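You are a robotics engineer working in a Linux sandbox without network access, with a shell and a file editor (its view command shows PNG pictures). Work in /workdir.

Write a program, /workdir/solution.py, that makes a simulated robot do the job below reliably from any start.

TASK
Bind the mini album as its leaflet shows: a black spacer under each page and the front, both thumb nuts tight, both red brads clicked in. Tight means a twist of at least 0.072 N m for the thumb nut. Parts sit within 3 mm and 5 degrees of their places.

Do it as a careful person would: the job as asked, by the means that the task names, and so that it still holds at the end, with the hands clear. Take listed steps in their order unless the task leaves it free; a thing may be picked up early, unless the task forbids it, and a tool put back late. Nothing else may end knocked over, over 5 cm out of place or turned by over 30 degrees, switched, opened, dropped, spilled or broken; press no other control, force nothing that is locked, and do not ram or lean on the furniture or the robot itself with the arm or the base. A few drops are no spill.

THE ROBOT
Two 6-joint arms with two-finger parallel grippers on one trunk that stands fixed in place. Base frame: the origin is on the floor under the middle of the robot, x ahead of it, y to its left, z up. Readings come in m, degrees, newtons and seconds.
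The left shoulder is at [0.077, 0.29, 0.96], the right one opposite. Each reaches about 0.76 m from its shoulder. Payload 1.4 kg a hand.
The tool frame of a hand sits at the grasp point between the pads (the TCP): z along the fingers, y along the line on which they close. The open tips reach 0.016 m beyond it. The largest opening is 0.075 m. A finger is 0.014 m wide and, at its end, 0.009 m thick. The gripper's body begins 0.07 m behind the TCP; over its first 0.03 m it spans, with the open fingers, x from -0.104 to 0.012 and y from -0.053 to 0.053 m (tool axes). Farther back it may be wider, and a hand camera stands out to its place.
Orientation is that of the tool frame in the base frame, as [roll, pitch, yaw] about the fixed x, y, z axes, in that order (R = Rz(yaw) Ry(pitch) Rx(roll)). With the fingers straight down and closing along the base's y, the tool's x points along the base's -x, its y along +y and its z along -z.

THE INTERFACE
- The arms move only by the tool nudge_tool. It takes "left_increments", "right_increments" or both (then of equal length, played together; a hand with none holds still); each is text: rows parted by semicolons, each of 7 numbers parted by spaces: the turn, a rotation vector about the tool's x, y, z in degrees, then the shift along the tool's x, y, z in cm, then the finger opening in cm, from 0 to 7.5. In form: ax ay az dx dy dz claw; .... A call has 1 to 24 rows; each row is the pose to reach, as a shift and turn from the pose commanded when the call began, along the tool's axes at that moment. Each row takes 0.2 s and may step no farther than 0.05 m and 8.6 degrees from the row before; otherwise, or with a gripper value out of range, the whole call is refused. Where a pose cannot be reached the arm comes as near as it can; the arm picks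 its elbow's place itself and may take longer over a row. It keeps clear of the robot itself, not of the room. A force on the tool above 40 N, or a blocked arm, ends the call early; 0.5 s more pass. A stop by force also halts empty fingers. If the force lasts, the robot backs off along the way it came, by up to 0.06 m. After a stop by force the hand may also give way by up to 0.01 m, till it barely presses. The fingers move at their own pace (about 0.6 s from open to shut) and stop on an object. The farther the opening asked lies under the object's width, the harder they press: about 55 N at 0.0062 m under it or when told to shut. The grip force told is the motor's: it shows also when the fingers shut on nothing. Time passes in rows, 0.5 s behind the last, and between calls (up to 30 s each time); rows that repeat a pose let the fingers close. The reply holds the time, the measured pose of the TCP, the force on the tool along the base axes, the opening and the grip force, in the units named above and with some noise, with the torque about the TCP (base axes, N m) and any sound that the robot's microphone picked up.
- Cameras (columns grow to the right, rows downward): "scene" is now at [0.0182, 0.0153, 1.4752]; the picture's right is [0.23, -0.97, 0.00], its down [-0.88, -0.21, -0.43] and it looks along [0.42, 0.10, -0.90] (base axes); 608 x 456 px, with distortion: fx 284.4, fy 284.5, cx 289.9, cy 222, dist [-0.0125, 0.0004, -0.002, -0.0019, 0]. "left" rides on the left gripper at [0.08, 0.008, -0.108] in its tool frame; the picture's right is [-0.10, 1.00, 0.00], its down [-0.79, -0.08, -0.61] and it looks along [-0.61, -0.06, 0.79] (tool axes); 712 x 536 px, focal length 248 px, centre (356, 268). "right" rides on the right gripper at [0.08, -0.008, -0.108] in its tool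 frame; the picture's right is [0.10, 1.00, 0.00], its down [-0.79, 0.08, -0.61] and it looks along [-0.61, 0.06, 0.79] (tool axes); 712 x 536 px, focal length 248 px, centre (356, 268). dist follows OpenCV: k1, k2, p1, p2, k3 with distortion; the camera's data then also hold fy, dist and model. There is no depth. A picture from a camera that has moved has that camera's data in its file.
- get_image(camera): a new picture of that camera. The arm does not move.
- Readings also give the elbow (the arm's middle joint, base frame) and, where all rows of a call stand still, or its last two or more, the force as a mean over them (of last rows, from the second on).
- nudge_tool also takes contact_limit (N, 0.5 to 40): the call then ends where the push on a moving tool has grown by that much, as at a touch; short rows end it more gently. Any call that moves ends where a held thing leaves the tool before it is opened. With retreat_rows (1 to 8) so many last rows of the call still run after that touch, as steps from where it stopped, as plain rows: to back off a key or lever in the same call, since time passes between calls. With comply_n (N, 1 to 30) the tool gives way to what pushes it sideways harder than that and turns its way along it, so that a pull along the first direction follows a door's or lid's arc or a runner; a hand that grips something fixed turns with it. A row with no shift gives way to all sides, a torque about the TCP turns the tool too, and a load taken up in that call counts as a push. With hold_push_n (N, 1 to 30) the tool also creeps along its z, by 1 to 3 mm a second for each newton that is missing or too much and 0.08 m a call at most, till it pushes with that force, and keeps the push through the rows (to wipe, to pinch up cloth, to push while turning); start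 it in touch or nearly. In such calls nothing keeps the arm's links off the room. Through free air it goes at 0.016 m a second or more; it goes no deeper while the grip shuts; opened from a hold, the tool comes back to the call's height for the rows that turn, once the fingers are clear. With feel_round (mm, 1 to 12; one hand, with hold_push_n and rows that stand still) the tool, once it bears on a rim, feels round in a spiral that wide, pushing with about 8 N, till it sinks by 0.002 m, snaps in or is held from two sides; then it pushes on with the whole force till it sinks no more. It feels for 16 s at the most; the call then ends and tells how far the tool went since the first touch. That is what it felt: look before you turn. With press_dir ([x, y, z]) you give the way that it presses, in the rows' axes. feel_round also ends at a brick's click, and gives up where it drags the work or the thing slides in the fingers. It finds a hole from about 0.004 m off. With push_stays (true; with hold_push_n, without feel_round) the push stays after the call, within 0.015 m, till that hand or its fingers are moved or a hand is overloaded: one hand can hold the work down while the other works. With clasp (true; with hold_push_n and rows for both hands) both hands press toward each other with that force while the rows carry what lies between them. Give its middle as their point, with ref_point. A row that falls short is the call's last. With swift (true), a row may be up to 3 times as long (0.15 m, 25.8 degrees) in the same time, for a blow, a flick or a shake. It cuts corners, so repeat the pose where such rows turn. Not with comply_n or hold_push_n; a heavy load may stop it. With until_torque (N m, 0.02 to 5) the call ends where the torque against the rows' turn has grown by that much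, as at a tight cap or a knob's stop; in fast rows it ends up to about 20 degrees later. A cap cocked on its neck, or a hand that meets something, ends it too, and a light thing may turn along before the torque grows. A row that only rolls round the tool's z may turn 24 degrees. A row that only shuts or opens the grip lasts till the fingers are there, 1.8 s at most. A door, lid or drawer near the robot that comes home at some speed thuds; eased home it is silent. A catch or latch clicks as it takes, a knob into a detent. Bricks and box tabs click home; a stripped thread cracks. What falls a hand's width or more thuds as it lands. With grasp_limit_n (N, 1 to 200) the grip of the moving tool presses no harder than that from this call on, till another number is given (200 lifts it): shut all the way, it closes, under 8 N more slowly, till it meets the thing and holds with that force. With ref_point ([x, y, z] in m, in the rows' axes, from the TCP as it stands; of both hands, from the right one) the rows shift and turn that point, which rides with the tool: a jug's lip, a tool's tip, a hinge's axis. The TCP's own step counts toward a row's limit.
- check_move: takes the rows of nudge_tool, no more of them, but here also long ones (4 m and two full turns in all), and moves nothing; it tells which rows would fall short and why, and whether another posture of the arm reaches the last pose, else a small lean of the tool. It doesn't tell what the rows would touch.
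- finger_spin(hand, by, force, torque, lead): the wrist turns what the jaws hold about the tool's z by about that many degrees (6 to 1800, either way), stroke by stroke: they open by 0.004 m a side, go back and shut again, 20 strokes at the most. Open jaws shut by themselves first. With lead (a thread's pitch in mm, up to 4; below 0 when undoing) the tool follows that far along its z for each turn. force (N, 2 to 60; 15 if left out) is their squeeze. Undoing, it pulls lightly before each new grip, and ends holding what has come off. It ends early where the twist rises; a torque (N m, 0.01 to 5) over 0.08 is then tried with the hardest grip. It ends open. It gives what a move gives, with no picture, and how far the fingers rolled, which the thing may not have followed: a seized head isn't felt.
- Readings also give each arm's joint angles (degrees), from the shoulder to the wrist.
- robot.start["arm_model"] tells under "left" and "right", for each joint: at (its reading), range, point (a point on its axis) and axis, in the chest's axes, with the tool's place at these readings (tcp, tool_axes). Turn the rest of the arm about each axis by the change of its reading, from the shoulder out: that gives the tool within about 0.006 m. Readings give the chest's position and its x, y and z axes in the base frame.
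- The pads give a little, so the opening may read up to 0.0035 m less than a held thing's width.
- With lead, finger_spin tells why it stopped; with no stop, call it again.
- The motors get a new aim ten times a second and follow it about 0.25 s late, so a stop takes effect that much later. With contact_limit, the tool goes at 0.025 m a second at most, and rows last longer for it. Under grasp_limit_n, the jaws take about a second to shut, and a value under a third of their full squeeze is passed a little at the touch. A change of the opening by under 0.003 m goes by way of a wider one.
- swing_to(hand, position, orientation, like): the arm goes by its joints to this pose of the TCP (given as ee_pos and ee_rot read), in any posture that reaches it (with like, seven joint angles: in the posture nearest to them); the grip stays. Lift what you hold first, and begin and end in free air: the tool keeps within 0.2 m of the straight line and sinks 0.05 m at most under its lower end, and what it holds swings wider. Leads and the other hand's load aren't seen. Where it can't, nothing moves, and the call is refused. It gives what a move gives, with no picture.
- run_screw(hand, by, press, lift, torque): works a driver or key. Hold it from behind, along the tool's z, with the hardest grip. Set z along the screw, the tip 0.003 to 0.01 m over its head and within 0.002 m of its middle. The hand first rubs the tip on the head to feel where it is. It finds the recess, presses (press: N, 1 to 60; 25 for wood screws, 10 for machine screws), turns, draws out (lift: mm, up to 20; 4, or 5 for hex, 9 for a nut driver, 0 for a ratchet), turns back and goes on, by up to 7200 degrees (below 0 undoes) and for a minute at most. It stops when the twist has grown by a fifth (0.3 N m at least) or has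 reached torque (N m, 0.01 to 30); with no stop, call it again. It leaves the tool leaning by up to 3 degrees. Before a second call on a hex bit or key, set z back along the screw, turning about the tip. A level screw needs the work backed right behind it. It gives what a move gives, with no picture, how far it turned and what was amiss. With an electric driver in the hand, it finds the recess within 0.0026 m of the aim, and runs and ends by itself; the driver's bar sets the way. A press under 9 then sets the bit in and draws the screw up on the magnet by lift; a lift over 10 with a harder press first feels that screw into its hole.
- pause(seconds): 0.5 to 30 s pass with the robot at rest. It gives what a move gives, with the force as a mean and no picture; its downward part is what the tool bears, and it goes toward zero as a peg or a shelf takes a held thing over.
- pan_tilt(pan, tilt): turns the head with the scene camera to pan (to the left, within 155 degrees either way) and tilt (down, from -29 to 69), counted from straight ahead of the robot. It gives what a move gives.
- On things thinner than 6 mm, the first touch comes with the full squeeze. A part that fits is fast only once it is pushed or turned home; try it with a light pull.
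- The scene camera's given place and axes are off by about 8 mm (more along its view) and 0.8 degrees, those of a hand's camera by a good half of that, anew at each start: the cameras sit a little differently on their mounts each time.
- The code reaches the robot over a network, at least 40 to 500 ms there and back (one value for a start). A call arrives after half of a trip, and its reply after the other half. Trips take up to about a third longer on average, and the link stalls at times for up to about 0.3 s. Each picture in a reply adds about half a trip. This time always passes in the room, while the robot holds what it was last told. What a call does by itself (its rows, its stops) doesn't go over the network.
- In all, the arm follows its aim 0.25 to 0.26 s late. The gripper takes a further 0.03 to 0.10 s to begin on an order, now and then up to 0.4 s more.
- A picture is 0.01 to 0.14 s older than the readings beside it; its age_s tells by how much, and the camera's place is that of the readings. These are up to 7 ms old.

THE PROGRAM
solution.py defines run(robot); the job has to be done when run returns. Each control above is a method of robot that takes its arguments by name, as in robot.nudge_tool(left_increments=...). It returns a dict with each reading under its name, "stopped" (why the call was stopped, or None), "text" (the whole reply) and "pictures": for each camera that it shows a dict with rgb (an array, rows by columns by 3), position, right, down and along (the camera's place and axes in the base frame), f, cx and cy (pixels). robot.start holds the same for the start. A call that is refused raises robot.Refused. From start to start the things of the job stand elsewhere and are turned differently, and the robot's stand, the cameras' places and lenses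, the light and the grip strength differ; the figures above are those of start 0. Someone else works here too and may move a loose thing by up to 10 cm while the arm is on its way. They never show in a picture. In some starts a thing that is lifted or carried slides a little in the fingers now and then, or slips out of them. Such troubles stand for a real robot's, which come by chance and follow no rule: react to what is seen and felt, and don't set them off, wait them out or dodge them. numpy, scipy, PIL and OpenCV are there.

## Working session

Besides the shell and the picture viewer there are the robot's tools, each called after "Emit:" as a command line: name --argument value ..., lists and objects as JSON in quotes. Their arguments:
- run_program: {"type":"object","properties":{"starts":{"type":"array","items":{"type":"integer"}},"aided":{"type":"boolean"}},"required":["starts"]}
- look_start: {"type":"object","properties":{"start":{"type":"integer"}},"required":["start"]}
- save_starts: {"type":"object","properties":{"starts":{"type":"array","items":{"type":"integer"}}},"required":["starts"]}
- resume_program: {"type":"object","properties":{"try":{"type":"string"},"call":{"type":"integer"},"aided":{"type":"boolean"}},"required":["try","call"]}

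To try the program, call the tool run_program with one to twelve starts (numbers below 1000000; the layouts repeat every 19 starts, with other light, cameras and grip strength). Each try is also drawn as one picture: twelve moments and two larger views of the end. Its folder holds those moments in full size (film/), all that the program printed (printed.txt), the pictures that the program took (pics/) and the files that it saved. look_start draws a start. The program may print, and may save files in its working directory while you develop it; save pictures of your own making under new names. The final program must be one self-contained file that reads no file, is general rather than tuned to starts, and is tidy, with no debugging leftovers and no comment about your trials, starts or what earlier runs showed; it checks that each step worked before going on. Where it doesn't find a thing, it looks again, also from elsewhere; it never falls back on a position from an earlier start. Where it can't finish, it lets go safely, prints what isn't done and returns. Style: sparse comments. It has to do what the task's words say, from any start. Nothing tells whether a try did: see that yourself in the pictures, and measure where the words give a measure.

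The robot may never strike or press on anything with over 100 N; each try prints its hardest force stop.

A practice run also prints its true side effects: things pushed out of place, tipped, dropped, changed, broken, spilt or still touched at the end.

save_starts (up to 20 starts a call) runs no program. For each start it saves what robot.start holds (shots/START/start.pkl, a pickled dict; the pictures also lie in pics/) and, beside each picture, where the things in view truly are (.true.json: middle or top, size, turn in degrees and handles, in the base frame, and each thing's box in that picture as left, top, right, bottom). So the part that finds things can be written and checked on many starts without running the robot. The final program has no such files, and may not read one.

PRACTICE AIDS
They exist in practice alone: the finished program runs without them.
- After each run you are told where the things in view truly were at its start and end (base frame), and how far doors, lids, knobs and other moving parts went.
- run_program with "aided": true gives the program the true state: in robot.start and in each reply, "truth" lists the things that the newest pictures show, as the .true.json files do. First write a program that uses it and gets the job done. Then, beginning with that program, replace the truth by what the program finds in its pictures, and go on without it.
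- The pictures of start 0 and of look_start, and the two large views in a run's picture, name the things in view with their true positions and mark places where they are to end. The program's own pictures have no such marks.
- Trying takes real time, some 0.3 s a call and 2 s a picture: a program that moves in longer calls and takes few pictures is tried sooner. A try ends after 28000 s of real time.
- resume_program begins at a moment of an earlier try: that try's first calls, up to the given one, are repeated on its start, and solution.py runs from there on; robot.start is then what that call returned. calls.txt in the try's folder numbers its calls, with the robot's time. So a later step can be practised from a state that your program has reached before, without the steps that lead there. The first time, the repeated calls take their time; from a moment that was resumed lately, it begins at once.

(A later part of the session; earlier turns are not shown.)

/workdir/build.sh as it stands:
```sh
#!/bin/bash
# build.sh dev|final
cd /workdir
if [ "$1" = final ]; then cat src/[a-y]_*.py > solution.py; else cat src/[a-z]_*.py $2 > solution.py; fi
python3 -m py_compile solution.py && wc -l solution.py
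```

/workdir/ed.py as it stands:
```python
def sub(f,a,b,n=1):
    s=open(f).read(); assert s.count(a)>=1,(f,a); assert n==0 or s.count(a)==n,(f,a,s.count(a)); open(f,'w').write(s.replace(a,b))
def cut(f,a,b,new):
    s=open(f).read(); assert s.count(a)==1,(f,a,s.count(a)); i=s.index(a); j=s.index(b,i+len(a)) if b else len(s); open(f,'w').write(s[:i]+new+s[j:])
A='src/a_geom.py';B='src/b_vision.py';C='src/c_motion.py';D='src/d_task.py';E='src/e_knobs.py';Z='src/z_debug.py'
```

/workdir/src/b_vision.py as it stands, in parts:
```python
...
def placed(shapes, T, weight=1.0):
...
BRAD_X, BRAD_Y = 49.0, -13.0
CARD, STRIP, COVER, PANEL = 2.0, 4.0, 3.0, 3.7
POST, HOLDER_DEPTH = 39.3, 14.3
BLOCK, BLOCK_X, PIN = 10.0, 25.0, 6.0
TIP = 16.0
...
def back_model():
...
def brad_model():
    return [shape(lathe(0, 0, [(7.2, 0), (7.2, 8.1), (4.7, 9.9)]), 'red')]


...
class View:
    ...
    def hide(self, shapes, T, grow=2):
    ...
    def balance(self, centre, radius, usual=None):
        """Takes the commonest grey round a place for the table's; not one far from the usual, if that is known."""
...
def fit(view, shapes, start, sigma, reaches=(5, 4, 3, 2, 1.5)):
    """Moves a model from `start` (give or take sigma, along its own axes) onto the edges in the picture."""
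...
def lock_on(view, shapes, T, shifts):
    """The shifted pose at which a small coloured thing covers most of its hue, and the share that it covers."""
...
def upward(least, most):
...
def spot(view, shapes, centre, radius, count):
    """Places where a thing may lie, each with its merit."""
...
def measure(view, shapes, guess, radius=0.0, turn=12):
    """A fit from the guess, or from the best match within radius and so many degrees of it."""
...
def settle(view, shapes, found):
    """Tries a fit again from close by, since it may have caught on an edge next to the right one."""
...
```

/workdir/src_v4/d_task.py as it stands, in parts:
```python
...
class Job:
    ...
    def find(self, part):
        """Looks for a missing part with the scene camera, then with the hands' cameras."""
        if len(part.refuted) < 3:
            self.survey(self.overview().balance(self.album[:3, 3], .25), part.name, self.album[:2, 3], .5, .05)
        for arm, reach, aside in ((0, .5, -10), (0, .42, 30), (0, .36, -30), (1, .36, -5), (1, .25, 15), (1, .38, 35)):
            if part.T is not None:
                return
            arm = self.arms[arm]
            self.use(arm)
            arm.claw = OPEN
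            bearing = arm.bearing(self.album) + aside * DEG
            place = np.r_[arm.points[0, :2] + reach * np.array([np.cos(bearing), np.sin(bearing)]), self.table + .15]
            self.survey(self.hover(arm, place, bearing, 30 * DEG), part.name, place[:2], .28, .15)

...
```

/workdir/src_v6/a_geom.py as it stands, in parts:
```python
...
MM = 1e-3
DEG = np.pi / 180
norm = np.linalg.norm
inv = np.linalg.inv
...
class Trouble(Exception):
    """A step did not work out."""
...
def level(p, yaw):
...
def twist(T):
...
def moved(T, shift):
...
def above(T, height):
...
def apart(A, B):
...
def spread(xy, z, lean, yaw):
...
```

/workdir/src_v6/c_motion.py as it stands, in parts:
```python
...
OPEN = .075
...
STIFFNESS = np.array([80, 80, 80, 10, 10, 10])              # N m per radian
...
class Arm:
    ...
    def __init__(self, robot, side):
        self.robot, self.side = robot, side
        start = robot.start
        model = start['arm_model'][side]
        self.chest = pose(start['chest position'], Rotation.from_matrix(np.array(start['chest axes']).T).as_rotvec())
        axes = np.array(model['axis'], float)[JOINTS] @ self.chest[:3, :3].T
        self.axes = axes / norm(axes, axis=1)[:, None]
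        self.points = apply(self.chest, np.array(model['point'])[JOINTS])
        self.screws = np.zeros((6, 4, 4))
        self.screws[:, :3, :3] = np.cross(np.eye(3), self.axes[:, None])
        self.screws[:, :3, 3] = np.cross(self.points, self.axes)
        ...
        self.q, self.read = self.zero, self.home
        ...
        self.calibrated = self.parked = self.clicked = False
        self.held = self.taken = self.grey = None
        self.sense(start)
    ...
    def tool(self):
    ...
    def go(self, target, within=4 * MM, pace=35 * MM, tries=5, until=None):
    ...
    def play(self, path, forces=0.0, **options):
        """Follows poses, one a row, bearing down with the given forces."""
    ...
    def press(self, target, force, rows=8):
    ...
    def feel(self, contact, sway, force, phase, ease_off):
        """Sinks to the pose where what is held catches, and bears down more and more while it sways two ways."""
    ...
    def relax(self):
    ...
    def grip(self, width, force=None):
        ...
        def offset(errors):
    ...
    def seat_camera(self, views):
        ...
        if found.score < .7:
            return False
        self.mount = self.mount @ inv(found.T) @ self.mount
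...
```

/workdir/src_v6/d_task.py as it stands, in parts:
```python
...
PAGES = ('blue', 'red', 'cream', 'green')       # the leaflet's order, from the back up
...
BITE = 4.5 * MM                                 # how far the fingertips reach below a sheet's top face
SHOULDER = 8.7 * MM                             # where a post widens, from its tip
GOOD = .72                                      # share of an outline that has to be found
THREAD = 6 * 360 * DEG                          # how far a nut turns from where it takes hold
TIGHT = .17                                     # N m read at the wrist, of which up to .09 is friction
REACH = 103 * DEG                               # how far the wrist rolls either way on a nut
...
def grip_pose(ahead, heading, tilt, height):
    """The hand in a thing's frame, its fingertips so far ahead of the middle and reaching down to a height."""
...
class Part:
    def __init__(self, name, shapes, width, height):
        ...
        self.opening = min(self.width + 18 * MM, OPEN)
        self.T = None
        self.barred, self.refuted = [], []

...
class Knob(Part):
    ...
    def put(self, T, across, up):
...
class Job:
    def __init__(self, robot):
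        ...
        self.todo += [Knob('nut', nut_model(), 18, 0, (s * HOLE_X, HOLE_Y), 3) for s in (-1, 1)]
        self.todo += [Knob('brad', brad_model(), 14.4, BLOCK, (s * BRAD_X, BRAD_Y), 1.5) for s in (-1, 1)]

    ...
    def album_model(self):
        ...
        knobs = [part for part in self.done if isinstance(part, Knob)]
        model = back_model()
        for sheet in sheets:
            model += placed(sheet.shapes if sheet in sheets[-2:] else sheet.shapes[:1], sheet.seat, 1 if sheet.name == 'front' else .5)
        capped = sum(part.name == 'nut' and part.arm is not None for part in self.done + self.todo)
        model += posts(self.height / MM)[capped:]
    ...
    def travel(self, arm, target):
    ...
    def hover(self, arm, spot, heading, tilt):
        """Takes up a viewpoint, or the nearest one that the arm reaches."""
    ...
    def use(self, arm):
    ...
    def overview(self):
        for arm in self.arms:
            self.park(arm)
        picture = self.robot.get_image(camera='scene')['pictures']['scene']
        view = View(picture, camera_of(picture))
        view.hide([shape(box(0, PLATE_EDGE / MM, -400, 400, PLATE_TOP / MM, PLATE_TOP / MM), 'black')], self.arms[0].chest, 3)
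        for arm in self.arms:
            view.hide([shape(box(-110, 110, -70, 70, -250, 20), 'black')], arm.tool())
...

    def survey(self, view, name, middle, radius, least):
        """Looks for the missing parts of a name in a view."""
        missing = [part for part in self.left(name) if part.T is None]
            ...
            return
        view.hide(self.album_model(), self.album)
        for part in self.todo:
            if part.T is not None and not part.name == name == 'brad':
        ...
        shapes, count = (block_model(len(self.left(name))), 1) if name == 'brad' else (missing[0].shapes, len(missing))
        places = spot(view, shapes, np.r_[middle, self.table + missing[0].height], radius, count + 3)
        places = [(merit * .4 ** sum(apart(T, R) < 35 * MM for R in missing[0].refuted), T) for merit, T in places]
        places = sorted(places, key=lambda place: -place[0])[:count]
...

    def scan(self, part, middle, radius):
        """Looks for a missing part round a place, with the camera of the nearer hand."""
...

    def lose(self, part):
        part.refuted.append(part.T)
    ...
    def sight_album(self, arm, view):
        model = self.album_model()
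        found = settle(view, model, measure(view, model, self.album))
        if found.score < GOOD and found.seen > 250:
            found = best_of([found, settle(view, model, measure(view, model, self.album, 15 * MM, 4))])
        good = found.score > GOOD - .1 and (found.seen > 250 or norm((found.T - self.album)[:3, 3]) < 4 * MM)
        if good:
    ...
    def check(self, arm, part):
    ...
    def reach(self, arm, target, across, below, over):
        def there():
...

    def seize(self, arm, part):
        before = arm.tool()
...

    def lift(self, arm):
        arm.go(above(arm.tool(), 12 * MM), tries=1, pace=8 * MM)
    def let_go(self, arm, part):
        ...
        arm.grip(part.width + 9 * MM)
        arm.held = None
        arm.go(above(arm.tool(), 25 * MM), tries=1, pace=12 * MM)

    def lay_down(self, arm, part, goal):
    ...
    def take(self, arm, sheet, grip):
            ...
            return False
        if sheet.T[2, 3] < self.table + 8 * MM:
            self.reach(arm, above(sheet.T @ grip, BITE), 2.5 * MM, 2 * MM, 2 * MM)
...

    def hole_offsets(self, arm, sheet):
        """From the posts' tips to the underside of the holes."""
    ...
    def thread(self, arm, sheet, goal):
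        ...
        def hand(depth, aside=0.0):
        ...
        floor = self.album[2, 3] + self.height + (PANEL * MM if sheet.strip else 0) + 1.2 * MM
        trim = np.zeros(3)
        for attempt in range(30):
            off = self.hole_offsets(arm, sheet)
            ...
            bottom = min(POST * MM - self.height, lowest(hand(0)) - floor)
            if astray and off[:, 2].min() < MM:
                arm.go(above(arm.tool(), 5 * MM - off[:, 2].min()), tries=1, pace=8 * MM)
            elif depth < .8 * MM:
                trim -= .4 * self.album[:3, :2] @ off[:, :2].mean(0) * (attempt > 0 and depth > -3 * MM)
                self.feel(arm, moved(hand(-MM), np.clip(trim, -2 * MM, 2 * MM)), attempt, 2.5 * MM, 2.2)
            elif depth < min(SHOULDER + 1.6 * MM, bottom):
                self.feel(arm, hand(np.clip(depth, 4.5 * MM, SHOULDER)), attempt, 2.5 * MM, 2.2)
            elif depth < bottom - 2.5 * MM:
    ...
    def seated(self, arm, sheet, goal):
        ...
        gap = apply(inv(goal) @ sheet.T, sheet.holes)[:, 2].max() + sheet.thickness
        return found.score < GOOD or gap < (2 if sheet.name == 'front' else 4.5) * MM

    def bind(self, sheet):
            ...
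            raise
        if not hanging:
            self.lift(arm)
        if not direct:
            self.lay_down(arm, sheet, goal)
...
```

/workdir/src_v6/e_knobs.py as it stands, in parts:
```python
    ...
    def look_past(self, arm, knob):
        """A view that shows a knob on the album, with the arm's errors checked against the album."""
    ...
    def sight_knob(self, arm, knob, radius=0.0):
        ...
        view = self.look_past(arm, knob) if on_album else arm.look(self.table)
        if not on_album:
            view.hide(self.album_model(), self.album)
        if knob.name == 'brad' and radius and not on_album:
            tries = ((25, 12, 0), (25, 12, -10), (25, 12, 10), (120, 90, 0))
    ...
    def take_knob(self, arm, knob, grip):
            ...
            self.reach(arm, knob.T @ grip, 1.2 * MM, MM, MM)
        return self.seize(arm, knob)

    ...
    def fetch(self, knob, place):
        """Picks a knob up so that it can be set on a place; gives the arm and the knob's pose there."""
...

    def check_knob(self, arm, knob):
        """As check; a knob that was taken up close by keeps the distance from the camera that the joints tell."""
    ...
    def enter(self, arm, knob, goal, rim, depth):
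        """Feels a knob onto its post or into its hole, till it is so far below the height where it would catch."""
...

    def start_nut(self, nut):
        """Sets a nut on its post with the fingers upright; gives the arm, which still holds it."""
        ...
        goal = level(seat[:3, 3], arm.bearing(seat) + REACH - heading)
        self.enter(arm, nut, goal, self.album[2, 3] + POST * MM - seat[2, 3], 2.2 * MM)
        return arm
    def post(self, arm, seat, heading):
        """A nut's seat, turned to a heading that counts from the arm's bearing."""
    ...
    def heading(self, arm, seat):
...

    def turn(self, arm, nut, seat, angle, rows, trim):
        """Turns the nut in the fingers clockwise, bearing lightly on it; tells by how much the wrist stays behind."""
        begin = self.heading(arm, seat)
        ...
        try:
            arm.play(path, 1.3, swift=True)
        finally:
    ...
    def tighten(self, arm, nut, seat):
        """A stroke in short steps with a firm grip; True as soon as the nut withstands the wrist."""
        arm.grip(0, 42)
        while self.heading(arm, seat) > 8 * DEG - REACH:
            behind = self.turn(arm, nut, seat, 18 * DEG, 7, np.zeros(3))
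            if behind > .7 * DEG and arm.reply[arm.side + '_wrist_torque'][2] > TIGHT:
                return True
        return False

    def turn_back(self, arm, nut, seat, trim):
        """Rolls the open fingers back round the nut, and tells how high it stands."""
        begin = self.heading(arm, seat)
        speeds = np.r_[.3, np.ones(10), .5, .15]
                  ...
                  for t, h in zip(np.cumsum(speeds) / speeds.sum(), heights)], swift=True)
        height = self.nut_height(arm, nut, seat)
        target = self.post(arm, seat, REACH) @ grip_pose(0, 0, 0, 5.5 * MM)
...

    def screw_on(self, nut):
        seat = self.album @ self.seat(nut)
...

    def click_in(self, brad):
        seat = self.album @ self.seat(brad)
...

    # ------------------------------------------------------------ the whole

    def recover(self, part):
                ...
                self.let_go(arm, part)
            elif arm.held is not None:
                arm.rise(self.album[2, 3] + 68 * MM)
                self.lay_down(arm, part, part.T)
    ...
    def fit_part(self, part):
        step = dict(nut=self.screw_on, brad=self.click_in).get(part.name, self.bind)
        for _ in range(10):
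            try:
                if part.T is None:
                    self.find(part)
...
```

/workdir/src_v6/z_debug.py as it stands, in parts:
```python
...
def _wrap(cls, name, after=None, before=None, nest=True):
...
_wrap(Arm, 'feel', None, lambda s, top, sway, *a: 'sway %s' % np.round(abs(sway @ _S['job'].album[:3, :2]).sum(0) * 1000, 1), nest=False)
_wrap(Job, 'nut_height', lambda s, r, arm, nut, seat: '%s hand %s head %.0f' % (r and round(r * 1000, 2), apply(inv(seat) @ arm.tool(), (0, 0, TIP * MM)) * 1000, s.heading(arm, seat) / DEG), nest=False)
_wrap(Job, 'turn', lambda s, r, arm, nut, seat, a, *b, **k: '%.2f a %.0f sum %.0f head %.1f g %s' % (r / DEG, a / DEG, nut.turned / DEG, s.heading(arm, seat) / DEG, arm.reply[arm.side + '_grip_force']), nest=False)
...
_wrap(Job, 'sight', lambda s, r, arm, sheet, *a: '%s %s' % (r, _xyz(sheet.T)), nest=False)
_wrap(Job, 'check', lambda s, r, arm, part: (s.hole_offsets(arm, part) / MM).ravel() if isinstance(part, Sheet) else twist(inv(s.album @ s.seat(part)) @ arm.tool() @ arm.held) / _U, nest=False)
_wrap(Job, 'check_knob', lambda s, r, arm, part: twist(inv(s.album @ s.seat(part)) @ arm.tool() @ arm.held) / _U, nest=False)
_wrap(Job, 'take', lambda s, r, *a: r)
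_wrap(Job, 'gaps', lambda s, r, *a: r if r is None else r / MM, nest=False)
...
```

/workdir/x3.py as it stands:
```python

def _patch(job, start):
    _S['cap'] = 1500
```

```bash
cd /workdir; cp -r src src_v7; cat > p2.py <<'E'
from ed import *
# album model and fit
cut(D,"        model = back_model()\n        for sheet in sheets:","        capped =",
'''        holder, *back = back_model()
        closed = len(sheets) == 2 * len(PAGES) + 2
        model = [holder._replace(weight=.5 if closed else 1), *back]
        if len(sheets) > 2:
            model[1:] = [s._replace(side=0) for s in back]
        for sheet in sheets[:-2]:
            model += placed([sheet.shapes[0]._replace(side=0)], sheet.seat)
        for sheet in sheets[-2:]:
            model += placed(sheet.shapes, sheet.seat, 1 if sheet.name == 'front' else .2)
''')
sub(D,"found = settle(view, model, measure(view, model, self.album))\n",
      "found = settle(view, model, fit(view, model, self.album, spread(3, 3, .3, .4), (7, 5, 4, 3, 2, 1.5)))\n")
sub(D,"if found.score < GOOD and found.seen > 250:","if found.score < GOOD and found.seen > 200:")
sub(D,"(found.seen > 250 or norm","(found.seen > 200 or norm")
# threading
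sub(D,"SHOULDER = 8.7 * MM ","SHOULDER = 7 * MM   ")
sub(D,"        trim = np.zeros(3)\n        for attempt in range(30):","        trim, force, deepest = np.zeros(3), 2.2, -1.0\n        for attempt in range(30):")
sub(D,"            if astray and off[:, 2].min() < MM:\n",
'''            if depth > deepest + 2 * MM:
                force, deepest = 2.2, depth
            elif arm.reply[arm.side + '_wrist_force'][2] < 4:
                force = min(force + .7, 4 if depth < .8 * MM else 6)
            if astray and off[:, 2].min() < MM:
''')
sub(D,"attempt, 2.5 * MM, 2.2)\n            elif depth < min(SHOULDER + 1.6 * MM, bottom):\n                self.feel(arm, hand(np.clip(depth, 4.5 * MM, SHOULDER)), attempt, 2.5 * MM, 2.2)",
      "attempt, 2.5 * MM, force)\n            elif depth < min(SHOULDER + 2.3 * MM, bottom):\n                self.feel(arm, hand(min(depth + 4 * MM, SHOULDER)), attempt, 2.5 * MM, force, depth < SHOULDER + MM)")
sub(D,"gap < (2 if sheet.name == 'front' else 4.5) * MM","gap < (3.2 if sheet.name == 'front' else 4.5) * MM")
# seize
cut(D,"    def seize(self, arm, part):","    def lift(self",
'''    def seize(self, arm, part, target=None):
        """Shuts the fingers on a part, anew if the hand has crept up or down from its target meanwhile."""
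        for again in range(4):
            if again:
                arm.grip(part.opening)
                self.reach(arm, target, 1.5 * MM, MM, MM)
            arm.grip(0, 50)
            if abs(arm.width - part.width) > 4 * MM:
                arm.grip(part.opening)
                return False
            if target is None or abs((arm.tool() - target)[2, 3]) < 2.2 * MM:
                break
        arm.held = inv(arm.tool()) @ part.T
        arm.held[1, 3] = 0
        return True

''')
cut(D,"        if sheet.T[2, 3] < self.table + 8 * MM:","    def hole_offsets",
'''        if sheet.T[2, 3] < self.table + 8 * MM or sheet.fell is not None:
            self.reach(arm, above(sheet.T @ grip, BITE), 2.5 * MM, 2 * MM, 2 * MM)
            arm.press(above(sheet.T @ grip, BITE - sheet.thickness), 1.5)
            return self.seize(arm, sheet)
        self.reach(arm, sheet.T @ grip, 2.5 * MM, 1.5 * MM, MM)
        return self.seize(arm, sheet, sheet.T @ grip)

''')
sub(D,"        self.T = None\n        self.barred","        self.T = self.fell = None\n        self.barred")
sub(D,"        if not hanging:\n            self.lift(arm)\n","        sheet.fell = None\n        if not hanging:\n            self.lift(arm)\n")
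sub(C,"self.held = self.taken = self.grey = None","self.held = self.grey = None")
sub(E,"        return self.seize(arm, knob)","        return self.seize(arm, knob, knob.T @ grip)")
sub(D,"(s * BRAD_X, BRAD_Y), 1.5)","(s * BRAD_X, BRAD_Y), 2.2)")
sub(B,"[(7.2, 0), (7.2, 8.1), (4.7, 9.9)]","[(7.1, 0), (7.1, 8), (4.6, BRAD_HEIGHT)]")
sub(B,"BLOCK, BLOCK_X, PIN = 10.0, 25.0, 6.0","BLOCK, BLOCK_X, BRAD_HEIGHT, PIN = 10.0, 25.0, 9.8, 5.0")
# finding a dropped part
sub(D,'''    def survey(self, view, name, middle, radius, least):
        """Looks for the missing parts of a name in a view."""''','''    def survey(self, view, name, middle, radius, least, on_album=False):
        """Looks for the missing parts of a name in a view, on the table or else on the album."""''')
sub(D,"        view.hide(self.album_model(), self.album)\n        for part in self.todo:",
      "        if not on_album:\n            view.hide(self.album_model(), self.album)\n        for part in self.todo:")
sub(D,"        places = spot(view, shapes, np.r_[middle, self.table + missing[0].height], radius, count + 3)\n",
      "        height = self.album[2, 3] + self.height + PANEL * MM if on_album else self.table + missing[0].height\n"
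      "        places = spot(view, shapes, np.r_[middle, height], radius, count + 3)\n")
cut(D,"    def scan(self, part, middle, radius):","    def lose(self",
'''    def scan(self, part, middle, radius, on_album=False):
        """Looks for a missing part round a place, with the camera of the nearer hand if it gets there."""
        for arm in sorted(self.arms, key=lambda arm: norm(middle - arm.points[0, :2])) * (part.T is None):
            bearing = arm.bearing(level((*middle, 0), 0))
            place = np.r_[middle - .09 * np.array([np.cos(bearing), np.sin(bearing)]), self.table + .16]
            try:
                self.use(arm)
                arm.claw = OPEN
                view = self.hover(arm, place, bearing, 25 * DEG)
            except Trouble as trouble:
                print(trouble)
                continue
            return self.survey(view, part.name, middle, radius, .15, on_album)

    def find(self, part):
        """Looks for a missing part where it fell or lay, on the album, and then all over the table."""
        album = self.album[:2, 3]
        if part.fell is not None:
            self.scan(part, part.fell, .14)
            if norm(part.fell - album) < .15 and part.name != 'brad':
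                self.scan(part, album, .09, True)
        for middle in np.linspace(part.refuted[-1][:2, 3], album, 3) if part.refuted else ():
            self.scan(part, middle, .14)
        if part.T is None and len(part.refuted) < 4:
            self.survey(self.overview().balance(self.album[:3, 3], .25), part.name, album, .42, .05)
        for shift in ((.2, -.1), (0, -.2), (.1, .1), (-.1, .15), (-.05, .28), (-.13, -.1)):
            self.scan(part, album + shift, .16)

''')
sub(E,"                arm.held = None\n                self.lose(part)\n            elif","                part.T, part.fell, arm.held = None, (arm.tool() @ arm.held)[:2, 3], None\n            elif")
# entering
cut(E,"    def check_knob(self","    def start_nut",
'''    def enter(self, arm, knob, goal, rim, swing):
        """Feels a knob onto its post or into its hole; it is in when it lies clearly lower than when set beside."""
        beside = moved(goal, -5.5 * MM * np.sign(knob.place[0]) * self.album[:3, 0])
        self.travel(arm, above(beside, rim + 10 * MM) @ inv(arm.held))
        self.check(arm, knob)
        arm.go(above(beside, rim + 3 * MM) @ inv(arm.held), tries=1)
        arm.clicked = False
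        arm.press(above(beside, rim) @ inv(arm.held), 2.6)
        self.check(arm, knob)
        ahead = (arm.tool() @ (-1, 0, 1, 0))[:3] * (1, 1, 0)
        top, sunk, trim, caught = arm.read[2, 3], 0.0, np.zeros(3), False
        for attempt, aside in enumerate((0, 0, 1.5, -1.5, 0, 3, -3) * 2):
            aside = aside * MM * ahead / norm(ahead)
            contact = moved(goal @ inv(arm.held), trim + aside * (not caught))
            contact[2, 3] = arm.tool()[2, 3] + sunk * (not caught)
            self.feel(arm, contact, attempt, swing, 2.4, not caught)
            self.check(arm, knob)
            off = self.offset(arm, goal) * (1, 1, 0)
            top = max(top, arm.read[2, 3])
            sunk = top - arm.read[2, 3]
            if arm.clicked or sunk > 2.1 * MM and norm(off) < 4 * MM:
                return
            caught = sunk > .9 * MM and not caught
            trim = np.clip(trim - .5 * (off - aside) * (not caught), -4 * MM, 4 * MM)
        raise Trouble('the %s does not find its way in' % knob.name)

''')
sub(E,"- seat[2, 3], 2.2 * MM)","- seat[2, 3], 2 * MM)")
# tightening
sub(E,"def turn(self, arm, nut, seat, angle, rows, trim):","def turn(self, arm, nut, seat, angle, rows, trim, force=1.3):")
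sub(E,"bearing lightly on it;","bearing down on it;")
sub(E,"arm.play(path, 1.3, swift=True)","arm.play(path, force, swift=True)")
cut(E,"            behind = self.turn(arm, nut, seat, 18 * DEG, 7, np.zeros(3))","        return False",
'''            behind = self.turn(arm, nut, seat, 18 * DEG, 7, np.zeros(3), 4)
            torque = arm.reply[arm.side + '_wrist_torque'][2]
            if torque > TIGHT - .015 and torque + behind * STIFFNESS[5] > 2 * TIGHT:
                return True
''')
sub(D,"TIGHT = .17                                     # N m read at the wrist, of which up to .09 is friction",
      "TIGHT = .155                                    # N m at the wrist, of which about .06 is friction")
sub(E,"nut_height","knob_height",0)
cut(E,"    def knob_height(self","    def screw_on",
'''    def knob_height(self, arm, knob, seat):
        """How far a knob at its place stands over the front; None if it is not there."""
        view = self.look_past(arm, knob)
        guess, share = lock_on(view, knob.shapes, seat, upward(-2 * MM, 11 * MM))
        found = fit(view, knob.shapes, guess, spread(.15, 1, .3, .1), (3, 2, 1.5))
        if share < .6:
            return None
        knob.T = above(seat, found.T[2, 3] - seat[2, 3])
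        return knob.T[2, 3] - seat[2, 3]

''')
cut(E,"    def click_in(self, brad):","    # ------------------------------------------------------------ the whole",
'''    def push_home(self, arm, brad, seat):
        """Presses on a brad that stands in its hole, with the shut fingertips."""
        top = self.post(arm, seat, 0) @ grip_pose(0, 0, 0, BRAD_HEIGHT * MM)
        self.use(arm)
        arm.grip(0, 10)
        self.travel(arm, above(top, 18 * MM))
        if self.knob_height(arm, brad, seat) is None:
            brad.arm = None
            self.lose(brad)
            raise Trouble('the brad is not in its hole')
        self.reach(arm, above(top, 6 * MM), 1.5 * MM, 2 * MM, 2 * MM)
        for force in (5, 9):
            if not arm.clicked:
                arm.press(top, force)
        arm.relax()
        arm.go(above(top, 18 * MM), tries=1, pace=12 * MM)
        height = self.knob_height(arm, brad, seat)
        return arm.clicked or height is not None and height < 2 * MM

    def click_in(self, brad):
        seat = self.album @ self.seat(brad)
        if brad.arm is None:
            got = self.fetch(brad, seat)
            if not got:
                return False
            arm, goal = got
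            self.enter(arm, brad, goal, PIN * MM, 2.5 * MM)
            brad.arm = arm
            brad.put(seat, .3 * MM, 2 * MM)
            for force in (3, 5.5):
                if not arm.clicked:
                    arm.press(goal @ inv(arm.held), force)
            self.let_go(arm, brad)
        return brad.arm.clicked or self.push_home(brad.arm, brad, seat)

''')
sub(E,"        for _ in range(10):\n            try:\n                if part.T is None","        for _ in range(12):\n            try:\n                if part.T is None")
sub(Z,"'nut_height'","'knob_height'")
sub(Z,"_wrap(Job, 'check_knob', lambda s, r, arm, part: twist(inv(s.album @ s.seat(part)) @ arm.tool() @ arm.held) / _U, nest=False)\n","_wrap(Job, 'enter', lambda s, r, *a: 'in', lambda s, arm, k, *a: k.name)\n_wrap(Job, 'push_home', lambda s, r, *a: r, lambda s, *a: '')\n")
sub(Z,"else twist(inv(s.album @ s.seat(part)) @ arm.tool() @ arm.held) / _U, nest=False)","else '%s rz %.1f' % (s.album[:3, :3].T @ s.offset(arm, s.album @ s.seat(part)) / MM, arm.read[2, 3] / MM), nest=False)")
E
python3 p2.py && sed -i 's/1500/2600/' x3.py && ./build.sh dev x3.py && python3 lint.py; grep -n "SHOULDER" src/*.py
```

```text
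1813 solution.py
unused globals ['_time']
unknown attrs {'score', 'seen'}
unused methods {'__getattr__'} unused attrs set()
src/d_task.py:8:SHOULDER = 7 * MM                               # where a post widens, from its tip
src/d_task.py:449:            elif depth < min(SHOULDER + 2.3 * MM, bottom):
src/d_task.py:450:                self.feel(arm, hand(min(depth + 4 * MM, SHOULDER)), attempt, 2.5 * MM, force, depth < SHOULDER + MM)
src/d_task.py:462:        for lift, angle in ((6, 0), (4, 5), (4, -5), (14, 0), (POST - SHOULDER / MM - self.height / MM, 0)):
```

```bash
cd /workdir; cat > p3.py <<'E'
from ed import *
sub(D,"hand(min(depth + 4 * MM, SHOULDER))","hand(np.clip(SHOULDER, depth, depth + 4 * MM))")
cut(E,"        arm.grip(0, 42)\n","    def turn_back",
'''        arm.grip(0, 42)
        tight = False
        while not tight and self.heading(arm, seat) > 8 * DEG - REACH:
            behind = self.turn(arm, nut, seat, 18 * DEG, 7, np.zeros(3), 4)
            torque = arm.reply[arm.side + '_wrist_torque'][2]
            tight = torque > TIGHT - .015 and torque + behind * STIFFNESS[5] > 2 * TIGHT
        arm.play([arm.tool()] * 4, 1.3)
        return tight

''')
sub(D,"        for arm in sorted(self.arms, key=lambda arm: norm(middle - arm.points[0, :2])) * (part.T is None):\n",
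"        if part.T is not None:\n            return\n        for arm in sorted(self.arms, key=lambda arm: norm(middle - arm.points[0, :2])):\n")
sub(D,"            return self.survey(view, part.name, middle, radius, .15, on_album)\n","            self.survey(view, part.name, middle, radius, .15, on_album)\n            return\n")
cut(E,"        for arm in self.arms:\n            if arm.held is not None and abs(arm.width","            elif arm.held is not None:\n",
'''        for arm in self.arms:
            if arm.held is not None and apart(part.T, self.album @ self.seat(part)) < 4 * MM:
                self.let_go(arm, part)
            elif arm.held is not None and abs(arm.width - part.width) > 5 * MM:
                part.T, part.fell, arm.held = None, (arm.tool() @ arm.held)[:2, 3], None
''')
E
python3 p3.py && ./build.sh dev x3.py && python3 lint.py
```

```text
1817 solution.py
unused globals ['_time']
unknown attrs {'score', 'seen'}
unused methods {'__getattr__'} unused attrs set()
```

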